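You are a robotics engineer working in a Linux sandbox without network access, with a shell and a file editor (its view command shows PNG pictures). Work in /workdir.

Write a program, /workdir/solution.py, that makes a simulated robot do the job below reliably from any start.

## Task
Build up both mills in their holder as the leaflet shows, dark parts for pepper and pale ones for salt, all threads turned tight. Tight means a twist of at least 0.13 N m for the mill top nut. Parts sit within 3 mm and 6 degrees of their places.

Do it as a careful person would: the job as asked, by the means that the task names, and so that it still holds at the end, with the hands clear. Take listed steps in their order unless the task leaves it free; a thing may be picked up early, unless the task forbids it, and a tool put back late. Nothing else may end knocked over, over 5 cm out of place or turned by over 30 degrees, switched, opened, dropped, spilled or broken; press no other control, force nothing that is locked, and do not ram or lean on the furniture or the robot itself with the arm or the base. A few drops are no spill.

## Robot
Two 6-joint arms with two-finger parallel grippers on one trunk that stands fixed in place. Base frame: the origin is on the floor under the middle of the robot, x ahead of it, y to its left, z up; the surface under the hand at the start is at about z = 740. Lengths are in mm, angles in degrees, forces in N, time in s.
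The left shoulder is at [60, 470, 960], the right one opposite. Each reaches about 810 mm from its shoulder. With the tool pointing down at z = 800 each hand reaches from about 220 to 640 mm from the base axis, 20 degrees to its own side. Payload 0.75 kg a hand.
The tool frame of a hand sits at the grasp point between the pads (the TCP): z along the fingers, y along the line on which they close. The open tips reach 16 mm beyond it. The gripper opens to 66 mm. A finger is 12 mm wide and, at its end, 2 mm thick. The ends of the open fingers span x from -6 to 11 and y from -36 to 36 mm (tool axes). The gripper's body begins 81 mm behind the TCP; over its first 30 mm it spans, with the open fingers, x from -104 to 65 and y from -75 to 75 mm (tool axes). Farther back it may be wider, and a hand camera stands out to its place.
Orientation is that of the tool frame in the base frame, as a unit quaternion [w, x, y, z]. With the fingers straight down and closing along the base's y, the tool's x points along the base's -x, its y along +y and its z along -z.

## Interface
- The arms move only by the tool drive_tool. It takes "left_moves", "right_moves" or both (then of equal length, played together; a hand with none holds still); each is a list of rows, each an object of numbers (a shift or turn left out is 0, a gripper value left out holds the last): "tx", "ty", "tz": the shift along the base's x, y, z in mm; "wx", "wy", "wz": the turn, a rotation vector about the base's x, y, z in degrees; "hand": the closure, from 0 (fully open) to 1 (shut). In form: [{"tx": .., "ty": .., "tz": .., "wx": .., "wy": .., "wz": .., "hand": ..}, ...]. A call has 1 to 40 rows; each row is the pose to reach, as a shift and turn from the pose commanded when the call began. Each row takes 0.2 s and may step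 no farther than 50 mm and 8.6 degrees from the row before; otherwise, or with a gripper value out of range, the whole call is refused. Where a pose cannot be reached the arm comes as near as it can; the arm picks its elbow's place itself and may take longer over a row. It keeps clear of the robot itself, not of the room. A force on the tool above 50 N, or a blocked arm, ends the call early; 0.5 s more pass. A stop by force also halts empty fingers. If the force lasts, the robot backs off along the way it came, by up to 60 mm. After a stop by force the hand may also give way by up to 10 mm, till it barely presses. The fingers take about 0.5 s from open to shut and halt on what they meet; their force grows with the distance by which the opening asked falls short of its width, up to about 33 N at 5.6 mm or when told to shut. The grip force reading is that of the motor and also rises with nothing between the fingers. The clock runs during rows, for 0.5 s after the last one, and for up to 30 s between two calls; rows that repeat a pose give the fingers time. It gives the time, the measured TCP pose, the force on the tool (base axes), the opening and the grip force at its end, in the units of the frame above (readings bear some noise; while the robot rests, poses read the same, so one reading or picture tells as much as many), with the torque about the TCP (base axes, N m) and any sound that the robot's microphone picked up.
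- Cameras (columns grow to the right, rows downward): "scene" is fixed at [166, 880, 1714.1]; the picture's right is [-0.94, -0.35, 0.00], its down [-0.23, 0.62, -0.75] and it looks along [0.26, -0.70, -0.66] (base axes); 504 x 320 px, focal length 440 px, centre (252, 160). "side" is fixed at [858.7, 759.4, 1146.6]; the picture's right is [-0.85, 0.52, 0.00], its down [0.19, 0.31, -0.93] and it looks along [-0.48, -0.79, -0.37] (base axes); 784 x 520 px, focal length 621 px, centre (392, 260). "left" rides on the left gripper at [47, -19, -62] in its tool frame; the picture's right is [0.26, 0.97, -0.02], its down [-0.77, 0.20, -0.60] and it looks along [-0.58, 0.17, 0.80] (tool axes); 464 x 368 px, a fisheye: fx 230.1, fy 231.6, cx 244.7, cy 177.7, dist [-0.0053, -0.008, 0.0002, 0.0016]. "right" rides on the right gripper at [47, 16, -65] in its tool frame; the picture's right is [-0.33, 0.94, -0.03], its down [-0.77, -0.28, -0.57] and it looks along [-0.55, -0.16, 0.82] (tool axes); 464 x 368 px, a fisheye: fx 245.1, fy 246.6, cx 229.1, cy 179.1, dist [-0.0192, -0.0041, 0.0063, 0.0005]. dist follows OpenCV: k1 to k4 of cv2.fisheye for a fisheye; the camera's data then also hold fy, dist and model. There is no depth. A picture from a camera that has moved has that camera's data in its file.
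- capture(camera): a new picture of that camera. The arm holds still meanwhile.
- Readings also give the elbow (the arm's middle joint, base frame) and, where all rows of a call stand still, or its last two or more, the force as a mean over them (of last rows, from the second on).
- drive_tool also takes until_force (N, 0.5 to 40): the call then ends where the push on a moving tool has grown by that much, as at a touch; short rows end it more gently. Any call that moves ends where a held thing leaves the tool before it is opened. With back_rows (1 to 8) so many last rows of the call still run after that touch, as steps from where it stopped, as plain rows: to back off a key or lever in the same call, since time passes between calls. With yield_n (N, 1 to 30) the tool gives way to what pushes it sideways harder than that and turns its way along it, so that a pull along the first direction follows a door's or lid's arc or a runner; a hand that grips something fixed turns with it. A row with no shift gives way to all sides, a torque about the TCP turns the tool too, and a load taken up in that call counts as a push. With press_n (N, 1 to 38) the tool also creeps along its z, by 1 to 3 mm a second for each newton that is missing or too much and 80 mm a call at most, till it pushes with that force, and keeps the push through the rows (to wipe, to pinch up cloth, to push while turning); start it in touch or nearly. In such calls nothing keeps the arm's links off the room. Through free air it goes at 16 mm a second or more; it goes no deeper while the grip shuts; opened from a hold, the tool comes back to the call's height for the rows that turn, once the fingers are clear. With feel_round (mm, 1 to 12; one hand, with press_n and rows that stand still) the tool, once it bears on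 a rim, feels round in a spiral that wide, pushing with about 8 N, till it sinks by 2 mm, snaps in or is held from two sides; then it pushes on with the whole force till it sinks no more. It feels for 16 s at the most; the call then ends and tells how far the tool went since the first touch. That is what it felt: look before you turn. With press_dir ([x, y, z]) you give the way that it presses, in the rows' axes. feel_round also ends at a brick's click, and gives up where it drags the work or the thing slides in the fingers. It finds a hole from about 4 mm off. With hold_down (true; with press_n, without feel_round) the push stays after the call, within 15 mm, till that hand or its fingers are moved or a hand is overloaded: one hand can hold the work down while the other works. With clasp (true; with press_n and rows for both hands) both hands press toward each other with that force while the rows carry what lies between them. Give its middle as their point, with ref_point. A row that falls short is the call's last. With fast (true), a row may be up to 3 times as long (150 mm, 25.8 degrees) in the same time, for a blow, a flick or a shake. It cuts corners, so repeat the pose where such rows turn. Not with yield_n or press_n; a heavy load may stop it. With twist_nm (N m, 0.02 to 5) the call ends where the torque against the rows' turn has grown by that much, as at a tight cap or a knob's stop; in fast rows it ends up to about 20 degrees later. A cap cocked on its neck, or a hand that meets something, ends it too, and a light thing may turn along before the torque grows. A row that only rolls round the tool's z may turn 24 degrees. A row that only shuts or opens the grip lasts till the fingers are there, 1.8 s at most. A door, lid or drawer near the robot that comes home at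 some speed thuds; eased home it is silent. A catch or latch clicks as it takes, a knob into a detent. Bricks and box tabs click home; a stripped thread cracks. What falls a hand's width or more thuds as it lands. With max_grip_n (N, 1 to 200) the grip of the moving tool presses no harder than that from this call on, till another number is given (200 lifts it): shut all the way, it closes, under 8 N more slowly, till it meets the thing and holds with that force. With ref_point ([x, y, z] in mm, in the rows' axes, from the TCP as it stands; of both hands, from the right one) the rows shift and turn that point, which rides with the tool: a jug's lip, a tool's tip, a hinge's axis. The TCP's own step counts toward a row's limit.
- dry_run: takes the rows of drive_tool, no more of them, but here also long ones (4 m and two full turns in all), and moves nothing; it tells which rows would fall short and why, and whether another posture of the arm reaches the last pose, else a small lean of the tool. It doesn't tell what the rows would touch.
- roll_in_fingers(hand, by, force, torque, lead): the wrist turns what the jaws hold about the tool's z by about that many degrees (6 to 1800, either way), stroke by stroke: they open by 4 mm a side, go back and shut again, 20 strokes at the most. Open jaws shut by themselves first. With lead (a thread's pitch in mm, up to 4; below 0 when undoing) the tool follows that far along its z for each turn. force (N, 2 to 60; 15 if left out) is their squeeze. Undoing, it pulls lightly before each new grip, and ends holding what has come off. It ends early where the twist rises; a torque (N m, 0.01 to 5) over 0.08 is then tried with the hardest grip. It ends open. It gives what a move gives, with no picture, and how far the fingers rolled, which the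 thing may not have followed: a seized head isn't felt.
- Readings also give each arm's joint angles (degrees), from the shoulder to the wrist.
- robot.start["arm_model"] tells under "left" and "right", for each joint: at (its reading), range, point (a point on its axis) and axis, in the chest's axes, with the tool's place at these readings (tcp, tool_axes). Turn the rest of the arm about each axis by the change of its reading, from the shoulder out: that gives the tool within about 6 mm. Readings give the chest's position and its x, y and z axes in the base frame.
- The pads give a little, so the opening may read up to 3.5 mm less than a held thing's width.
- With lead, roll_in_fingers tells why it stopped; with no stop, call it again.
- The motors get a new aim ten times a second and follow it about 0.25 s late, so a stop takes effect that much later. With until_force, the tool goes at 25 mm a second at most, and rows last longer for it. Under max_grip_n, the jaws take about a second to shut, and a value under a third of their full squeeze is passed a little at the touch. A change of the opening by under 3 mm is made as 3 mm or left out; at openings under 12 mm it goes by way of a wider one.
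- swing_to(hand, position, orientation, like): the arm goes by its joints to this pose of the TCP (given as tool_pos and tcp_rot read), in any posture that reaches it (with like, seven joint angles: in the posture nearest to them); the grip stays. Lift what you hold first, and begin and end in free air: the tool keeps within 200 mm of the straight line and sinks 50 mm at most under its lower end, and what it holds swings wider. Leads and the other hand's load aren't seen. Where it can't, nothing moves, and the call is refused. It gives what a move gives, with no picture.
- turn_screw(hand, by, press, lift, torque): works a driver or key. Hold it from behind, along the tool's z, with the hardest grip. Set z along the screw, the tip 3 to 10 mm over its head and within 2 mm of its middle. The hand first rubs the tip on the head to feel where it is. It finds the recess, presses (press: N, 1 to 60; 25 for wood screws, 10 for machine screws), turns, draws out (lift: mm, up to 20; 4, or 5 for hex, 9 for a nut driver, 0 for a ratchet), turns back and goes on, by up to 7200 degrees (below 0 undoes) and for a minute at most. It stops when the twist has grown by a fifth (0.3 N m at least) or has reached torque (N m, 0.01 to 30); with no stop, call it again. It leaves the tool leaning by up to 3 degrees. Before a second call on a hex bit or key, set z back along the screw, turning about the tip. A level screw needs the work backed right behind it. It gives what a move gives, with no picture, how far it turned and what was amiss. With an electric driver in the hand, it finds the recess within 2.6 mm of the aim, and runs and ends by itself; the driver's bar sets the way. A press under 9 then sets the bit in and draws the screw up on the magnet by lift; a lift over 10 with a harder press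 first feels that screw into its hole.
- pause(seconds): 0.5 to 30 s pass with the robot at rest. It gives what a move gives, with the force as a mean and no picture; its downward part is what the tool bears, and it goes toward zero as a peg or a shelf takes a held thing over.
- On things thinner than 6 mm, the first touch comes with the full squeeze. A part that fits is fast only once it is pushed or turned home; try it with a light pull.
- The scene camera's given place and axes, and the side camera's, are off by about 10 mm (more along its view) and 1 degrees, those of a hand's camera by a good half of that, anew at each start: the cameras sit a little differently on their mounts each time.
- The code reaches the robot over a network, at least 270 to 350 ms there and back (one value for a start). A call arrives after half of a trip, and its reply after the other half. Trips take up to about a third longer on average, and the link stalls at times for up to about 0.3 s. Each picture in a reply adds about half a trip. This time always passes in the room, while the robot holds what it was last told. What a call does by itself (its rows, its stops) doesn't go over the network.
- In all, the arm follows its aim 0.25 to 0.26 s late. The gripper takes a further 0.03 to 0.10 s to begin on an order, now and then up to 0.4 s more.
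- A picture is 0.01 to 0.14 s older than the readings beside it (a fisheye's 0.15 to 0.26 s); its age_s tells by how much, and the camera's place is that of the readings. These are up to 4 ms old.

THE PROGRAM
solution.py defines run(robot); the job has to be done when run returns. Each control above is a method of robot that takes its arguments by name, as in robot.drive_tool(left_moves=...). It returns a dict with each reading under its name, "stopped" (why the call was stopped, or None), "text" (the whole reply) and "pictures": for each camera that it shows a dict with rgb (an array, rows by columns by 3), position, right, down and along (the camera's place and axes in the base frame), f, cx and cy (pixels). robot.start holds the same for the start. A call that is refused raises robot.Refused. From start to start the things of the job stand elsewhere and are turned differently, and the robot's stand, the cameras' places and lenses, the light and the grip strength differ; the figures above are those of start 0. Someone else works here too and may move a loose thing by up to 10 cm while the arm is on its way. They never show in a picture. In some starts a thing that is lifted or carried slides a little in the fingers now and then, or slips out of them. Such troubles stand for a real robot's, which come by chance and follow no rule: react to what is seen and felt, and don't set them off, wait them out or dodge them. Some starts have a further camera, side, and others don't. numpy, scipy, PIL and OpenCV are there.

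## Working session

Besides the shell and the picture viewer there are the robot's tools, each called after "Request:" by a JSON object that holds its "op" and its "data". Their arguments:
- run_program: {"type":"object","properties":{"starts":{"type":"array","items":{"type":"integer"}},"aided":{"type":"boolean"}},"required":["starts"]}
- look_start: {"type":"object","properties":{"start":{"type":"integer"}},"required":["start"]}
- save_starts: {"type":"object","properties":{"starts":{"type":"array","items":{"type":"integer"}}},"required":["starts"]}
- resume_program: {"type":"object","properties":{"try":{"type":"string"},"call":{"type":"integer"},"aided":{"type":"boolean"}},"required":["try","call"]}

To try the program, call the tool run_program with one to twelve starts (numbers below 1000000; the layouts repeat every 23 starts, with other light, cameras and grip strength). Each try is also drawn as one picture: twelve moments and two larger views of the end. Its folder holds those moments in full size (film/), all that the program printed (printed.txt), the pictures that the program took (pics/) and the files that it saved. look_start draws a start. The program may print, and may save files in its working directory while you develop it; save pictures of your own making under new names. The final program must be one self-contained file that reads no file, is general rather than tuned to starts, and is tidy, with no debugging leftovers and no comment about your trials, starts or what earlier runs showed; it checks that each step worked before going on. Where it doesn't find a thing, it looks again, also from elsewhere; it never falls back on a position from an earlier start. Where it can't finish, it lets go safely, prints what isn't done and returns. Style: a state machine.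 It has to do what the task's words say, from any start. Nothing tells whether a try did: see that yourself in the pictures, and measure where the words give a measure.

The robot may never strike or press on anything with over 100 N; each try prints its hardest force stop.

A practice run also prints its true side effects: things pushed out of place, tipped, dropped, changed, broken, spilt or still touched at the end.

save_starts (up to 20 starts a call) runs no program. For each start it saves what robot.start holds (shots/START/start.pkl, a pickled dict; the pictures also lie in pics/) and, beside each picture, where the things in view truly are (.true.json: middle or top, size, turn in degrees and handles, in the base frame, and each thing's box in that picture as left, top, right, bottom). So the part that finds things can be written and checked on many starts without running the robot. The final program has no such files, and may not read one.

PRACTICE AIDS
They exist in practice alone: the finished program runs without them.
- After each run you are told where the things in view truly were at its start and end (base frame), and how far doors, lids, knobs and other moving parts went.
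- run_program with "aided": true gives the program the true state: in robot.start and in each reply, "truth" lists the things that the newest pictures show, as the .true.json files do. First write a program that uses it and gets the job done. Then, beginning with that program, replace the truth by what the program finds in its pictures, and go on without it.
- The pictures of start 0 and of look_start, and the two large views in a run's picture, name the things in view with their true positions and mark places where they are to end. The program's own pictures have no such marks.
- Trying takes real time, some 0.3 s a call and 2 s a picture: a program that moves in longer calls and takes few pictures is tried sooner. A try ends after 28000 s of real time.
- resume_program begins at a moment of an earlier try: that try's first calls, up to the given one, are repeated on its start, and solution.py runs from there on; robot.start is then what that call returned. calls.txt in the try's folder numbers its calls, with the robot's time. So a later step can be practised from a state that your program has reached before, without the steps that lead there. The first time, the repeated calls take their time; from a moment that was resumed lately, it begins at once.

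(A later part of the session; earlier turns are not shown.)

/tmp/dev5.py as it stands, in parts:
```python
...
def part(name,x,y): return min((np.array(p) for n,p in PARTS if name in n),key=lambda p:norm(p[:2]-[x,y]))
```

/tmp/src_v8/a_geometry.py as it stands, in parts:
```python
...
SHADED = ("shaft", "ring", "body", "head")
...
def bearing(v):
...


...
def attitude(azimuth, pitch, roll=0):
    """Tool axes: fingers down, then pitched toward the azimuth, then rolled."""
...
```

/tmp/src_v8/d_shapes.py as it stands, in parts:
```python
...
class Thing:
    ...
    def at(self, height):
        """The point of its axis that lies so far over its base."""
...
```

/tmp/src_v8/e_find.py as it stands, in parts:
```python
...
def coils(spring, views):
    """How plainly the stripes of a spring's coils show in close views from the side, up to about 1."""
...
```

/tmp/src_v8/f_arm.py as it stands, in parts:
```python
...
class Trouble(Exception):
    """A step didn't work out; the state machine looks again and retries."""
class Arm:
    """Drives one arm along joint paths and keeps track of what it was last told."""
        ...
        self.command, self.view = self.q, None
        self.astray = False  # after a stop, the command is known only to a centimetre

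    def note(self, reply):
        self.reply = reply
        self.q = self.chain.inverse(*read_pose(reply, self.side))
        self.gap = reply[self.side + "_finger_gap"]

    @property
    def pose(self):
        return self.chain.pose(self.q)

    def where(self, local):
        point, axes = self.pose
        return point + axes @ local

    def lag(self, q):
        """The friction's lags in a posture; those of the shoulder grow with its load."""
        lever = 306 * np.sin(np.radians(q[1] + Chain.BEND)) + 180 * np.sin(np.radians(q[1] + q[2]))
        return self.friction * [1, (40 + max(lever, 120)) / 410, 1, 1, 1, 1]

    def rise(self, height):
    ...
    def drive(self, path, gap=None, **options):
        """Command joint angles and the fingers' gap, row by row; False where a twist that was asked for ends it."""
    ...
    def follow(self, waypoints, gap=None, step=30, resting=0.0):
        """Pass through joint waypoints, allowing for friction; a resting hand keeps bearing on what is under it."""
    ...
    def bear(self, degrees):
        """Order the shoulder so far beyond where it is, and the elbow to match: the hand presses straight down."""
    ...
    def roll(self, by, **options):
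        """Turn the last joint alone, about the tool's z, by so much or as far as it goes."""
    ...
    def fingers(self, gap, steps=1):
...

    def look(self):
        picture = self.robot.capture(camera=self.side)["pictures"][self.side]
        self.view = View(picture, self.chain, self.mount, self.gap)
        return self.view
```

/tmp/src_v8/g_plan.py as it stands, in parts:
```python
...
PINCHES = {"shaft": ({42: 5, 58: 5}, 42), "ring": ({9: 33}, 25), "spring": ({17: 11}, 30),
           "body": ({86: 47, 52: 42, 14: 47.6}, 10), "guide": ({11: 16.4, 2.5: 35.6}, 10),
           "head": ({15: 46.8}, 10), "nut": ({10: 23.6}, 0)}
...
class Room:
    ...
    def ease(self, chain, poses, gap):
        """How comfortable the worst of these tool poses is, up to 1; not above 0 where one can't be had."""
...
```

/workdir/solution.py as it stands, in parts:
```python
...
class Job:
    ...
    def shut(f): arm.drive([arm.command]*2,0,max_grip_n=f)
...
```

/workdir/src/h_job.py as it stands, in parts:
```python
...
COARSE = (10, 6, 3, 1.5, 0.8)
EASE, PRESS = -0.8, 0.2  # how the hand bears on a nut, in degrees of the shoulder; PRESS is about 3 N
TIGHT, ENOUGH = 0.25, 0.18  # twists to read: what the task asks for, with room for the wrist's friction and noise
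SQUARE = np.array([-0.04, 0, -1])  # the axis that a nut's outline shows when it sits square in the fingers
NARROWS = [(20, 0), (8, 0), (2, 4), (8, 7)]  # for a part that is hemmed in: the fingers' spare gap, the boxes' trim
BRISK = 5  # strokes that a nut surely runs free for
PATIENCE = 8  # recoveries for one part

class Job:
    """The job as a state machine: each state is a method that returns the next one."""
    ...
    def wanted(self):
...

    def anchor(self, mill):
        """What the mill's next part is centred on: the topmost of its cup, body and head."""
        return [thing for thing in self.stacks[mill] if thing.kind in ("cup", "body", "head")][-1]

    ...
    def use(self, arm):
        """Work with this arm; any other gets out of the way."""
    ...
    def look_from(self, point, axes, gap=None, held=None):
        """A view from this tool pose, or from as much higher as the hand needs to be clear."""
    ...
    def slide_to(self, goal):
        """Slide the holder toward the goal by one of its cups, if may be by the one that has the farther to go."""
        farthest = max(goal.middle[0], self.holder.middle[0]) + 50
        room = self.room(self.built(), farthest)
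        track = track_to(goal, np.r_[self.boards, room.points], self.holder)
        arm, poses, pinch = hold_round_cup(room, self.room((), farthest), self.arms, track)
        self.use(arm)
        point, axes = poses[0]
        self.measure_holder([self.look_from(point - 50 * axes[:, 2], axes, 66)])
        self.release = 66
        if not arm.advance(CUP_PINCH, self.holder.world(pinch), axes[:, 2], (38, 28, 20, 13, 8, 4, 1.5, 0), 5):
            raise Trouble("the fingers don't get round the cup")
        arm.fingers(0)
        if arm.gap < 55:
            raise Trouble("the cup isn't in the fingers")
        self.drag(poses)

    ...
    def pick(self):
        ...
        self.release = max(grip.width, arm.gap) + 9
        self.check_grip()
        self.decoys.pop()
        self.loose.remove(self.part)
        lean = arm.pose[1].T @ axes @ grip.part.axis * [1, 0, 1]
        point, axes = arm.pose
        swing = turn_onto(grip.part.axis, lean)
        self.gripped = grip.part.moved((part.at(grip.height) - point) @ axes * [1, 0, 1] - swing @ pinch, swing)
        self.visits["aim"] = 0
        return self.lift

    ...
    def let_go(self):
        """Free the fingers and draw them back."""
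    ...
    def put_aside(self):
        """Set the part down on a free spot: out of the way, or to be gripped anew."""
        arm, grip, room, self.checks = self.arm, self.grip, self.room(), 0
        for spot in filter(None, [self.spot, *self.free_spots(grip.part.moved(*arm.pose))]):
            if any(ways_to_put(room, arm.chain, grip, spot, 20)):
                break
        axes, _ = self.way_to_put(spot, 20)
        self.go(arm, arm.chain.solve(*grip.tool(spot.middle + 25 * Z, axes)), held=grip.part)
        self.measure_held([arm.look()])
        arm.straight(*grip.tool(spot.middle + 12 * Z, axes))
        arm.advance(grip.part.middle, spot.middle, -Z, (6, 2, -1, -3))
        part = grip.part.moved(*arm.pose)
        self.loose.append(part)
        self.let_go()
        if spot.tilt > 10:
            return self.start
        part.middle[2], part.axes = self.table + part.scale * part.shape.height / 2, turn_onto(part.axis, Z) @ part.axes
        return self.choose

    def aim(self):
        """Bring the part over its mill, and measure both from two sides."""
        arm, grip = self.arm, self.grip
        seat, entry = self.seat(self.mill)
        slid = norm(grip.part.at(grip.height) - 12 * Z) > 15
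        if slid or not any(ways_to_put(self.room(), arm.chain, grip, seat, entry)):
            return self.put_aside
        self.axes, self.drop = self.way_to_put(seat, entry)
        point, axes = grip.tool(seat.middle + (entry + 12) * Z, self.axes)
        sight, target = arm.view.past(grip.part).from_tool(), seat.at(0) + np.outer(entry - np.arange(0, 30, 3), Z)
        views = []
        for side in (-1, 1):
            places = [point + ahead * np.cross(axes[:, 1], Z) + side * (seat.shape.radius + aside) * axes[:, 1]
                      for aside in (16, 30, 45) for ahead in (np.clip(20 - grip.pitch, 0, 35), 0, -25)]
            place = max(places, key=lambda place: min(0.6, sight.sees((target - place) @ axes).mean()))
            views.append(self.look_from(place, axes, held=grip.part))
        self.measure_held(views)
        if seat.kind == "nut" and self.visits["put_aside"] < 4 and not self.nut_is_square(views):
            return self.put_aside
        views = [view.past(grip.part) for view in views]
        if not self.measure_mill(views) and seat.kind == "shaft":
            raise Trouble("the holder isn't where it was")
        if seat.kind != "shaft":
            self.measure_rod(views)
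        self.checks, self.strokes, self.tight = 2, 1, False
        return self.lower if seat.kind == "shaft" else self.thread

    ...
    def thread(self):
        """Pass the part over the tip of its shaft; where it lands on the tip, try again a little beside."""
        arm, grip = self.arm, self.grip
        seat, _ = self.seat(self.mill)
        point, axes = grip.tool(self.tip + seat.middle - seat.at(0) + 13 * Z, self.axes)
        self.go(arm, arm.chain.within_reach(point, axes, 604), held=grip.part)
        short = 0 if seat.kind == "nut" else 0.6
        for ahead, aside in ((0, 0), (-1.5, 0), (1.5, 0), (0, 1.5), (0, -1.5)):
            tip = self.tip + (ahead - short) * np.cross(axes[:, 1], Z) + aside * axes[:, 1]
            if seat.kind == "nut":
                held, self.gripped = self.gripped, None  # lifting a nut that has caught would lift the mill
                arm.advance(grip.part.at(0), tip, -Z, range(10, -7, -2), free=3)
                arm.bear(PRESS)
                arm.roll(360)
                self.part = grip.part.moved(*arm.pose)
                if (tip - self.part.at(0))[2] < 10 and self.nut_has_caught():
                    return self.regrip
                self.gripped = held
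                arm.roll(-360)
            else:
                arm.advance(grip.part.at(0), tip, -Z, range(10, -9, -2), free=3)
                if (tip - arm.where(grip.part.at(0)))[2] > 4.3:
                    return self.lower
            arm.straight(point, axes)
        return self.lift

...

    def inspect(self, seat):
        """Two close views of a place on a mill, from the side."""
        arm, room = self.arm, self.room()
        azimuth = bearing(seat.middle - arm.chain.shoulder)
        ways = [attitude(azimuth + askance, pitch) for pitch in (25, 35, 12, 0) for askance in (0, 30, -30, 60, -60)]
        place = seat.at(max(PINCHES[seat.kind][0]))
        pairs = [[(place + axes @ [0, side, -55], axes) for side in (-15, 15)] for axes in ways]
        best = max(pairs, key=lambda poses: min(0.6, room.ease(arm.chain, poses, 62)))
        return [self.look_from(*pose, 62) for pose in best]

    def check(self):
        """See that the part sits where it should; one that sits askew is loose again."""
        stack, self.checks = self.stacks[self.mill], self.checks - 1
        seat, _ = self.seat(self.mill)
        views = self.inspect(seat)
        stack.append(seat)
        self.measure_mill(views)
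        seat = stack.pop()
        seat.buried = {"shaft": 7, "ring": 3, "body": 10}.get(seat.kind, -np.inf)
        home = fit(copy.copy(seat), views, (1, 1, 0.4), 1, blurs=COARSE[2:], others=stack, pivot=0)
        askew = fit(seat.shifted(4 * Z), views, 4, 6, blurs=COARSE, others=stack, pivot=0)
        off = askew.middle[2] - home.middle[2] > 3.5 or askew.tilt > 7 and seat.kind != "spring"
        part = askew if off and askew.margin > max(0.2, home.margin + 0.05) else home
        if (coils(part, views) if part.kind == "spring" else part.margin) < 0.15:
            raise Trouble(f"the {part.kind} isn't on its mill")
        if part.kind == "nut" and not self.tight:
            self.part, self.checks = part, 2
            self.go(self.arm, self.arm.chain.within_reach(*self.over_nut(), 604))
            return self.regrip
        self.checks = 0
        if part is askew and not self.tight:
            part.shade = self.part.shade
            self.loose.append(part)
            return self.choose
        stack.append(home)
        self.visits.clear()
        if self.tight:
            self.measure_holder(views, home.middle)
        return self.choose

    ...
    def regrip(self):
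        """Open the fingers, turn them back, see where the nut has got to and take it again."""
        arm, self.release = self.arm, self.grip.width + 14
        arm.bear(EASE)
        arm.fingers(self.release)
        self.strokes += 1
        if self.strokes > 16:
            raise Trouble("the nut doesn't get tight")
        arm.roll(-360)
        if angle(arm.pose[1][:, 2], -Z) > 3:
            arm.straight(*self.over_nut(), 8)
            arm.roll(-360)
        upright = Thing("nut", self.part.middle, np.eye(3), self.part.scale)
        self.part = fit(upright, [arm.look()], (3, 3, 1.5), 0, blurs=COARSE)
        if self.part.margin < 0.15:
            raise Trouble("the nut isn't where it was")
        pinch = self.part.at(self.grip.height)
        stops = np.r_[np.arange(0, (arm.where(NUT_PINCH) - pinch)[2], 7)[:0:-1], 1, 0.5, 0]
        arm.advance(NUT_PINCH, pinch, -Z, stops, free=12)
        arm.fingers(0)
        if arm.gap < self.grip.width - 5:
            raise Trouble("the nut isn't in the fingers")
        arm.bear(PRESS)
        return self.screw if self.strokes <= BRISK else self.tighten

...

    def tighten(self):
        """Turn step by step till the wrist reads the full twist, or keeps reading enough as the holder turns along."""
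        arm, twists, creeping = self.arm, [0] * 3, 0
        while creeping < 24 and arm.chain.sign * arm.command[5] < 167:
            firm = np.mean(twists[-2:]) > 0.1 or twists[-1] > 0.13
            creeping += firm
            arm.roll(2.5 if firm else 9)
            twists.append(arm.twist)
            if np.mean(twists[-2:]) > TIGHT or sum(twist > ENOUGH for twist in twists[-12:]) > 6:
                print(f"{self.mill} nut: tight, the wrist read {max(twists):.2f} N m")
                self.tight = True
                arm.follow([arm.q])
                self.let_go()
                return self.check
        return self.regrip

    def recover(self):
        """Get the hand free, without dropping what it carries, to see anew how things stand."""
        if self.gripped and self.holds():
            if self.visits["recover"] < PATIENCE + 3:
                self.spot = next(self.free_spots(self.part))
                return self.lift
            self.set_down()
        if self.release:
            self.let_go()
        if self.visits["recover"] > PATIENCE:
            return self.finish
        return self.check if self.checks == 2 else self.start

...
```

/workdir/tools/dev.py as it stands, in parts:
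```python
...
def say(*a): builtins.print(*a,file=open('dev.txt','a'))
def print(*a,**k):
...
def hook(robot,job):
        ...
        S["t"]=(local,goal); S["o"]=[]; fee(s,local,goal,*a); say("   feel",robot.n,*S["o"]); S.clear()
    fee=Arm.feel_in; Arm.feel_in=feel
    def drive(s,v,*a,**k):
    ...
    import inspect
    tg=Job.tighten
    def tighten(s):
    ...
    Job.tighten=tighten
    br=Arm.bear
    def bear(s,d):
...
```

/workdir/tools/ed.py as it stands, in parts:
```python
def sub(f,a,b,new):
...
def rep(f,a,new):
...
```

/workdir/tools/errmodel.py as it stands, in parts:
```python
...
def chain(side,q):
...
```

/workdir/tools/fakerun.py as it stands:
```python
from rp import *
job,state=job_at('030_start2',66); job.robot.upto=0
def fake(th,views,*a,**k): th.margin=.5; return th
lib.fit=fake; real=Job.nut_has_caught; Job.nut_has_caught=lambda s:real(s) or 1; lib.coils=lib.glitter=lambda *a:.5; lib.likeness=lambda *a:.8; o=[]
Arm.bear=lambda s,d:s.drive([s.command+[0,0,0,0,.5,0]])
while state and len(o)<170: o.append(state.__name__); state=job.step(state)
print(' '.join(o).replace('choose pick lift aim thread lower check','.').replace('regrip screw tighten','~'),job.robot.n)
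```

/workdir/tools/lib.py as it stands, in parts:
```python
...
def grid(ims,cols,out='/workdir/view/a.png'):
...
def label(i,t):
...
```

```bash
cd /workdir/tools; cat ed.py; python3 - <<'E'
from ed import *
H='h_job.py'
rep('f_arm.py','''    def look(self):''','''    def shut(self, force=200):
        """Close the fingers on something, with no more than this force."""
        self.drive([self.command] * 2, 0, max_grip_n=force)

    def look(self):''')
rep('f_arm.py','''    @property
    def twist(self):''','''    @property
    def can_roll(self):
        return self.chain.sign * self.command[5] < 167

    @property
    def twist(self):''')
rep(H,'''EASE, PRESS = -0.8, 0.2  # how the hand bears on a nut, in degrees of the shoulder; PRESS is about 3 N
''','''# How plainly a part must show on its mill: more than an empty seat seems to.
SHOWS = {"shaft": 0.15, "ring": 0.14, "spring": 0.22, "body": 0.1, "guide": 0.17, "head": 0.21, "nut": 0.12}
LOOKS = 5  # at a mill, for a part that may have got onto it
EASE, PRESS, HOLD = -0.8, 0.2, 1.2  # how the hand bears on a nut, in degrees of the shoulder: about 0, 3 and 12 N
LIGHT = 13  # N; in a harder grip, a nut that is turned levers its mill about
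''')
rep(H,'''BRISK = 5  # strokes that a nut surely runs free for
''','''BRISK, DOWN = 5, 8  # strokes that a nut surely runs free for, and after which it should be down
''')
rep(H,'''    def anchor(self, mill):''','''    def missing(self, kind):
        """Whether the table lacks a part of this kind for the mill at hand."""
        item = kind, self.mill if kind in SHADED else None
        return [(part.kind, part.shade) for part in self.loose].count(item) < self.wanted().count(item)

    def anchor(self, mill):''')
rep(H,'''        arm.fingers(0)
        if arm.gap < 55:''','''        arm.shut()
        if arm.gap < 55:''')
rep(H,'''        arm.fingers(0)
        self.release = max(''','''        arm.shut()
        self.release = max(''')
rep(H,'''        if spot.tilt > 10:
            return self.start''','''        if spot.tilt > 10 or self.visits["recover"]:
            return self.start''')
rep(H,'self.checks, self.strokes, self.tight = 2, 1, False','self.checks, self.strokes, self.tight = LOOKS, 1, False')
rep(H,'''                arm.bear(PRESS)
                arm.roll(360)
''','''                arm.bear(PRESS)
                arm.shut(LIGHT)
                arm.roll(360)
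''')
rep(H,'''                self.gripped = held
                arm.roll(-360)
''','''                self.gripped = held
                arm.roll(-360)
                arm.shut()
''')
sub(H,'    def inspect(self, seat):','        stack.append(seat)\n','''    def inspect(self, seat, again):
        """Two close views of a place on a mill: from the handiest side at first, and later from any."""
        arm, room = self.arm, self.room()
        azimuth = bearing(seat.middle - arm.chain.shoulder)
        ways = [attitude(azimuth + askance, pitch) for pitch in (25, 35, 12, 0) for askance in (0, 30, -30, 60, -60)]
        if again:
            self.random.shuffle(ways)
        place = seat.at(max(PINCHES[seat.kind][0]))
        pairs = [[(place + axes @ [0, side, -55], axes) for side in (-15, 15)] for axes in ways]
        best = max(pairs, key=lambda poses: min(0.6, room.ease(arm.chain, poses, 62)))
        return [self.look_from(*pose, 62) for pose in best]

    def check(self):
        """See that the part sits where it should; one that sits askew is loose again.

        Where it doesn't show, the hands look in turns, and the longer the table lacks it, the less plainly it must.
        """
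        stack, looked, self.checks = self.stacks[self.mill], LOOKS - self.checks, self.checks - 1
        seat, _ = self.seat(self.mill)
        if looked and (seat.kind != "nut" or self.tight):
            self.use(next(arm for arm in self.arms if arm is not self.arm))
        views = self.inspect(seat, looked)
''')
rep(H,'''        if (coils(part, views) if part.kind == "spring" else part.margin) < 0.15:
            raise Trouble(f"the {part.kind} isn't on its mill")
        if part.kind == "nut" and not self.tight:
            self.part, self.checks = part, 2
''','''        shown, missing = coils(part, views) if part.kind == "spring" else part.margin, self.missing(part.kind)
        if shown < SHOWS[part.kind] * min(1, 1.15 - 0.15 * looked * missing):
            if missing:
                raise Trouble(f"the {part.kind} doesn't show on its mill")
            return self.choose
        if part.kind == "nut" and not self.tight:
            self.part, self.checks = part, LOOKS
''')
rep(H,'''        arm.fingers(0)
        if arm.gap < self.grip.width - 5:''','''        arm.shut(LIGHT)
        if arm.gap < self.grip.width - 5:''')
rep(H,'''        if self.part.margin < 0.15:
            raise Trouble("the nut isn't where it was")''','''        if self.part.margin < SHOWS["nut"]:
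            raise Trouble("the nut isn't where it was")''')
rep(H,'return self.screw if self.strokes <= BRISK else self.tighten','return self.screw if self.strokes <= BRISK else self.run_down if self.strokes <= DOWN else self.tighten')
sub(H,'    def tighten(self):','    def recover(self):','''    def run_down(self):
        """Turn the nut step by step, till the twist rises."""
        arm, twists = self.arm, []
        while arm.can_roll:
            arm.roll(9)
            twists.append(arm.twist)
            if twists[-1] > 0.13 or sum(twists[-2:]) > 0.19 or sum(twists[-4:]) > 0.33:
                return self.tighten
        return self.regrip

    def tighten(self):
        """Grip hard, hold the holder down and turn till the wrist reads the full twist, or keeps reading enough."""
        arm, twists = self.arm, []
        arm.shut()
        arm.bear(HOLD)
        while arm.can_roll and len(twists) < 24:
            arm.roll(2.5)
            twists.append(arm.twist)
            if sum(twists[-2:]) > 2 * TIGHT or sum(twist > ENOUGH for twist in twists[-12:]) > 6:
                print(f"{self.mill} nut: tight, the wrist read {max(twists):.2f} N m")
                self.tight = True
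                arm.follow([arm.q])
                self.let_go()
                return self.check
            if len(twists) > 3 and sum(twists[-3:]) < 0.24:
                arm.bear(PRESS)
                arm.shut(LIGHT)
                return self.run_down
        return self.regrip

''')
rep(H,'return self.check if self.checks == 2 else self.start','return self.check if self.checks == LOOKS else self.start')
E
sed -n '/def inspect/,/def over_nut/p' ../src/h_job.py | tail -32; grep -n "fingers(0" ../src/*.py; awk 'length>120{print FILENAME": "FNR}' ../src/*.py
```

```text
def sub(f,a,b,new):
    f='/workdir/src/'+f+'.py'*('.' not in f); s=open(f).read(); assert s.count(a)==1,(a,s.count(a)); i=s.index(a); j=s.index(b,i+1) if b else len(s); open(f,'w').write(s[:i]+new+s[j:])
def rep(f,a,new):
    f='/workdir/src/'+f+'.py'*('.' not in f); s=open(f).read(); assert s.count(a)==1,(a,s.count(a)); open(f,'w').write(s.replace(a,new))
        if looked and (seat.kind != "nut" or self.tight):
            self.use(next(arm for arm in self.arms if arm is not self.arm))
        views = self.inspect(seat, looked)
        stack.append(seat)
        self.measure_mill(views)
        seat = stack.pop()
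        seat.buried = {"shaft": 7, "ring": 3, "body": 10}.get(seat.kind, -np.inf)
        home = fit(copy.copy(seat), views, (1, 1, 0.4), 1, blurs=COARSE[2:], others=stack, pivot=0)
        askew = fit(seat.shifted(4 * Z), views, 4, 6, blurs=COARSE, others=stack, pivot=0)
        off = askew.middle[2] - home.middle[2] > 3.5 or askew.tilt > 7 and seat.kind != "spring"
        part = askew if off and askew.margin > max(0.2, home.margin + 0.05) else home
        shown, missing = coils(part, views) if part.kind == "spring" else part.margin, self.missing(part.kind)
        if shown < SHOWS[part.kind] * min(1, 1.15 - 0.15 * looked * missing):
            if missing:
                raise Trouble(f"the {part.kind} doesn't show on its mill")
            return self.choose
        if part.kind == "nut" and not self.tight:
            self.part, self.checks = part, LOOKS
            self.go(self.arm, self.arm.chain.within_reach(*self.over_nut(), 604))
            return self.regrip
        self.checks = 0
        if part is askew and not self.tight:
            part.shade = self.part.shade
            self.loose.append(part)
            return self.choose
        stack.append(home)
        self.visits.clear()
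        if self.tight:
            self.measure_holder(views, home.middle)
        return self.choose

    def over_nut(self):
```

```bash
cd /workdir/tools; python3 - <<'E'
from ed import *
rep('h_job.py','''        self.visits["aim"] = 0
''','''        self.visits["aim"] = self.checks = 0
''')
s=open('dev.py').read()
a=s.index('    tg=Job.tighten'); b=s.index('    br=Arm.bear')
s=s[:a]+'''    for nm in('tighten','run_down'):
        def tighten(s,tg=getattr(Job,nm)):
            o=[]; rl=Arm.roll
            def roll(a,*x,**k): r=rl(a,*x,**k); o.append(int(round(100*a.twist))); return r
            Arm.roll=roll
            try: return tg(s)
            finally: Arm.roll=rl; say('   twists',*o,'gap',s.arm.gap)
        tighten.__name__=nm; setattr(Job,nm,tighten)
'''+s[b:]
open('dev.py','w').write(s)
E
sed -n 64,260p ../runs/043_start106/calls.txt | awk '{printf "%s%s ", $1,substr($4,1,1); if (NF>4) print $0}' | cut -c1-1500; ls ../runs/043_start106/pics | grep png | sort -n | sed -n '33,34p;62,72p' | tr '\n' ' '; sed -n '/^def crowding/,/^def hold_round_cup/p' ../src/g_plan.py
```

```text
64c 65d 66d 67d 68d 69c 70s 71d 72s 73d 74d 75c 76d 77c 78d 79c 80d 81c 82d 83c 84d 85d 86c 87d 88c 89d 90c 91d 92c 93d 94c 95d 96c 97d 98c 99d 100c 101d 102c 103d 104d 105d 106c 107d 108c 109d 110c 111d 112c 113d 114c 115d 116d 117c 118d 119c 120d 121c 122d 123c 124d 125c 126d 127c 128d 129c 130d 131c 132d 133c 134d 135d 136d 137d 138c 139d 140d 141d 142d 143d 144d 145d 146d 147d 148d 149d 150d 151d 152d 153d 154d 155d 156d 157d 158d 159d 160s 161d 162c 163d 164c 165d 166d 167d 168d 169c 170d 171d 172d 173d 174d 175d 176d 177d 178d 179d 180d 181d 182d 183d 184d 185d 186d 187d 188d 189d 190d 191c 192d 193c 194d 195d 196d 197c 198d 199c 200d 201d 202d 203d 204d 205d 206d 207c 208d 209d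 210c 211d 212c 213d 214d 215c 216d 217d 218d 219d 220d 221d 222d 223d 224d 225d 226c 227d 228c 229d 230d 231d 232d 233c 234d 235c 236d 237d 238d 239d 240d 241d 242d 243c 244d 245d 246c 247d 248c 249d 250d 251c 252d 253d 254d 255d 256d 257d 258d 259d 260d 
088_right.png 095_left.png 167_right.png 193_right.png 195_right.png 201_left.png 225_left.png 227_left.png 231_right.png 233_right.png 242_right.png 245_right.png 247_right.png def crowding(track, obstacles, space):
    """How much the holder lacks of this space to the obstacles, and of that to the robot, summed along a track."""
    return sum(max(0, space - holder.distance(obstacles).min(initial=99))
               + 2 * max(0, 205 - holder.world(holder.shape.corners)[:, 0].min()) for holder in track)


def tow_tracks(obstacles, arms, holder, nuts, random):
    """Tracks that take the holder clear of all else to where both arms work with ease, the best first."""
    obstacles = obstacles[(holder.distance(obstacles) > 6) & (abs(obstacles[:, 1] - holder.middle[1]) < 330)]
    tracks = []
    for _ in range(300):
        shift = np.r_[[random.uniform(250, 330), random.normal(0, 30)] - holder.middle[:2], 0]
        bend, spin = random.normal(0, [50, 70, 0]), random.uniform(-15, 15)
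        track = slide(holder, shift, spin, bend)
        reach = max(535, reach_needed(track[-1], [arm.chain for arm in arms], nuts))
        tracks.append((reach + 0.2 * abs(spin) + 0.02 * norm(bend) + crowding(track, obstacles, 14), track))
    return [track for _, track in sorted(tracks, key=lambda entry: entry[0])[:5]]


def track_to(goal, obstacles, holder):
    """The track that takes the holder to this pose, curved as far as the obstacles call for."""
    shift, spin = (goal.middle - holder.middle) * [1, 1, 0], turn_vector(goal.axes @ holder.axes.T)[2]
    bend = min(np.outer(np.linspace(-1.2, 1.2, 25), np.cross(shift, Z)),
               key=lambda bend: crowding(slide(holder, shift, spin, bend), obstacles, 30) + 0.1 * norm(bend))
    return slide(holder, shift, spin, bend)


def riding(room, arm, track, point, axes, gap):
    """(merit, arm, poses) of a tool that starts with this pose and goes along with the holder as far as it can."""
    merit, poses = 0, []
    for holder in track:
        pose = holder.world(track[0].local(point)), holder.axes @ track[0].axes.T @ axes
        ease = room.ease(arm.chain, [pose], gap)
        if ease < 0.3:
            break
        merit, poses = merit + ease, poses + [pose]
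    return merit, arm, poses


def best_ride(rides):
    merit, *ride = max((ride for ride in rides if len(ride[2]) > 1), key=lambda ride: ride[0], default=[0])
    if not merit:
        raise Trouble("no way to slide the holder")
    return ride


def hold_in_cup(room, arms, tracks):
    """An arm and its tool poses for one of the tracks, with the fingertips in an empty cup."""
    rides = []
    for number, track in enumerate(tracks):
        for pitch, askance, arm, cup in itertools.product(range(0, 37, 6), (0, -30, 30), arms, CUPS.values()):
            axes = attitude(bearing(track[0].world(cup) - arm.chain.shoulder) + askance, pitch)
            merit, *ride = riding(room, arm, track, track[0].world(cup) - axes @ TIPS, axes, TOWING_GAP)
            rides.append((merit * (1 - pitch / 300 - abs(askance) / 1000 - number / 50), *ride))
    return best_ride(rides)


def hold_round_cup(room, mills, arms, track):
```

```bash
cd /workdir; sed -n 136,163p runs/043_start106/calls.txt | awk '{printf "%s:%s%s ", $1,$2,substr($4,1,1)}'; ls runs/043_start106/film; tools/py <<'E'
d='/workdir/runs/043_start106/pics/'
ims=[label(cv2.imread(d+n+'.png')[...,::-1][::k,::k],n) for n,k in [('000_scene',1),('167_right',-1),('193_right',-1),('195_right',-1),('201_left',-1),('225_left',-1)]]
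grid(ims,3)
E
```

```text
136:292.5d 137:295.7d 138:296.1c 139:298.0d 140:299.1d 141:300.2d 142:301.4d 143:302.5d 144:329.6d 145:331.3d 146:332.9d 147:334.7d 148:336.4d 149:338.1d 150:339.7d 151:341.4d 152:344.8d 153:346.6d 154:348.5d 155:350.4d 156:352.2d 157:353.7d 158:355.3d 159:357.4d 160:358.6s 161:362.3d 162:362.7c 163:365.6d 00_0s.png
01_50s.png
02_97s.png
03_232s.png
04_439s.png
05_682s.png
06_992s.png
07_1223s.png
08_1508s.png
09_1954s.png
10_2403s.png
11_2906s.png
```

View /workdir/view/a.png

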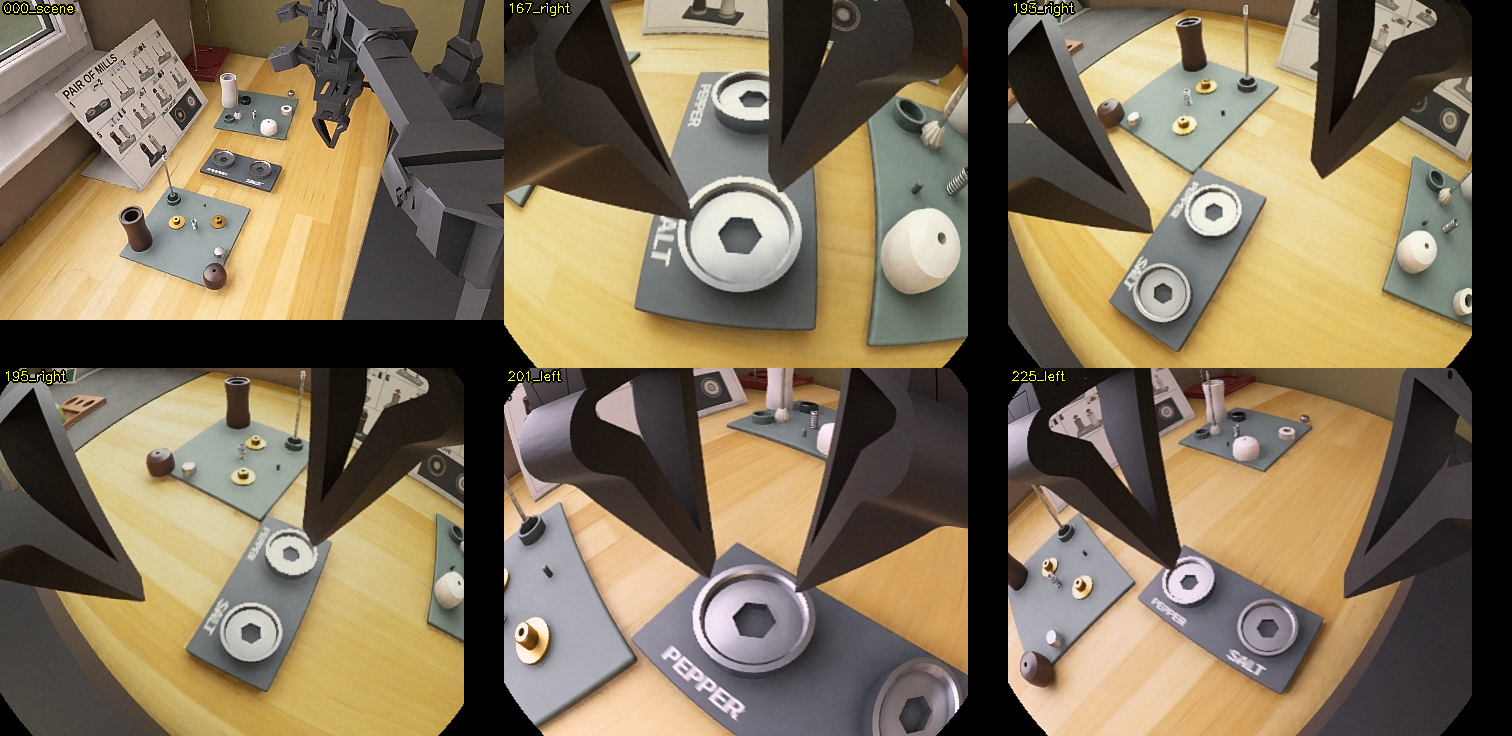

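```bash
cd /workdir/tools; rm -rf /tmp/src_v9; cp -r ../src /tmp/src_v9; timeout 500 python3 fakerun.py 2>&1 | tail -5 | cut -c1-900; python3 mk.py -s 'count>320 or job.visits["recover"]>6'
```

```text
fetch: the cup isn't in the fingers
fetch: the cup isn't in the fingers
fetch: the cup isn't in the fingers
fetch: the cup isn't in the fingers
choose tow choose pick lift aim lower check choose pick lift aim lower check . . . . . . . . . . choose pick lift aim thread regrip screw check regrip run_down tighten check choose fetch recover start survey choose fetch recover start survey choose rearrange pick lift put_aside start survey choose rearrange pick lift put_aside start survey choose fetch recover start survey choose rearrange pick lift put_aside start survey choose rearrange pick lift put_aside start survey choose fetch recover start survey choose rearrange pick lift put_aside start survey choose rearrange pick lift put_aside start survey choose fetch recover start survey choose rearrange pick lift put_aside start survey 1751
```

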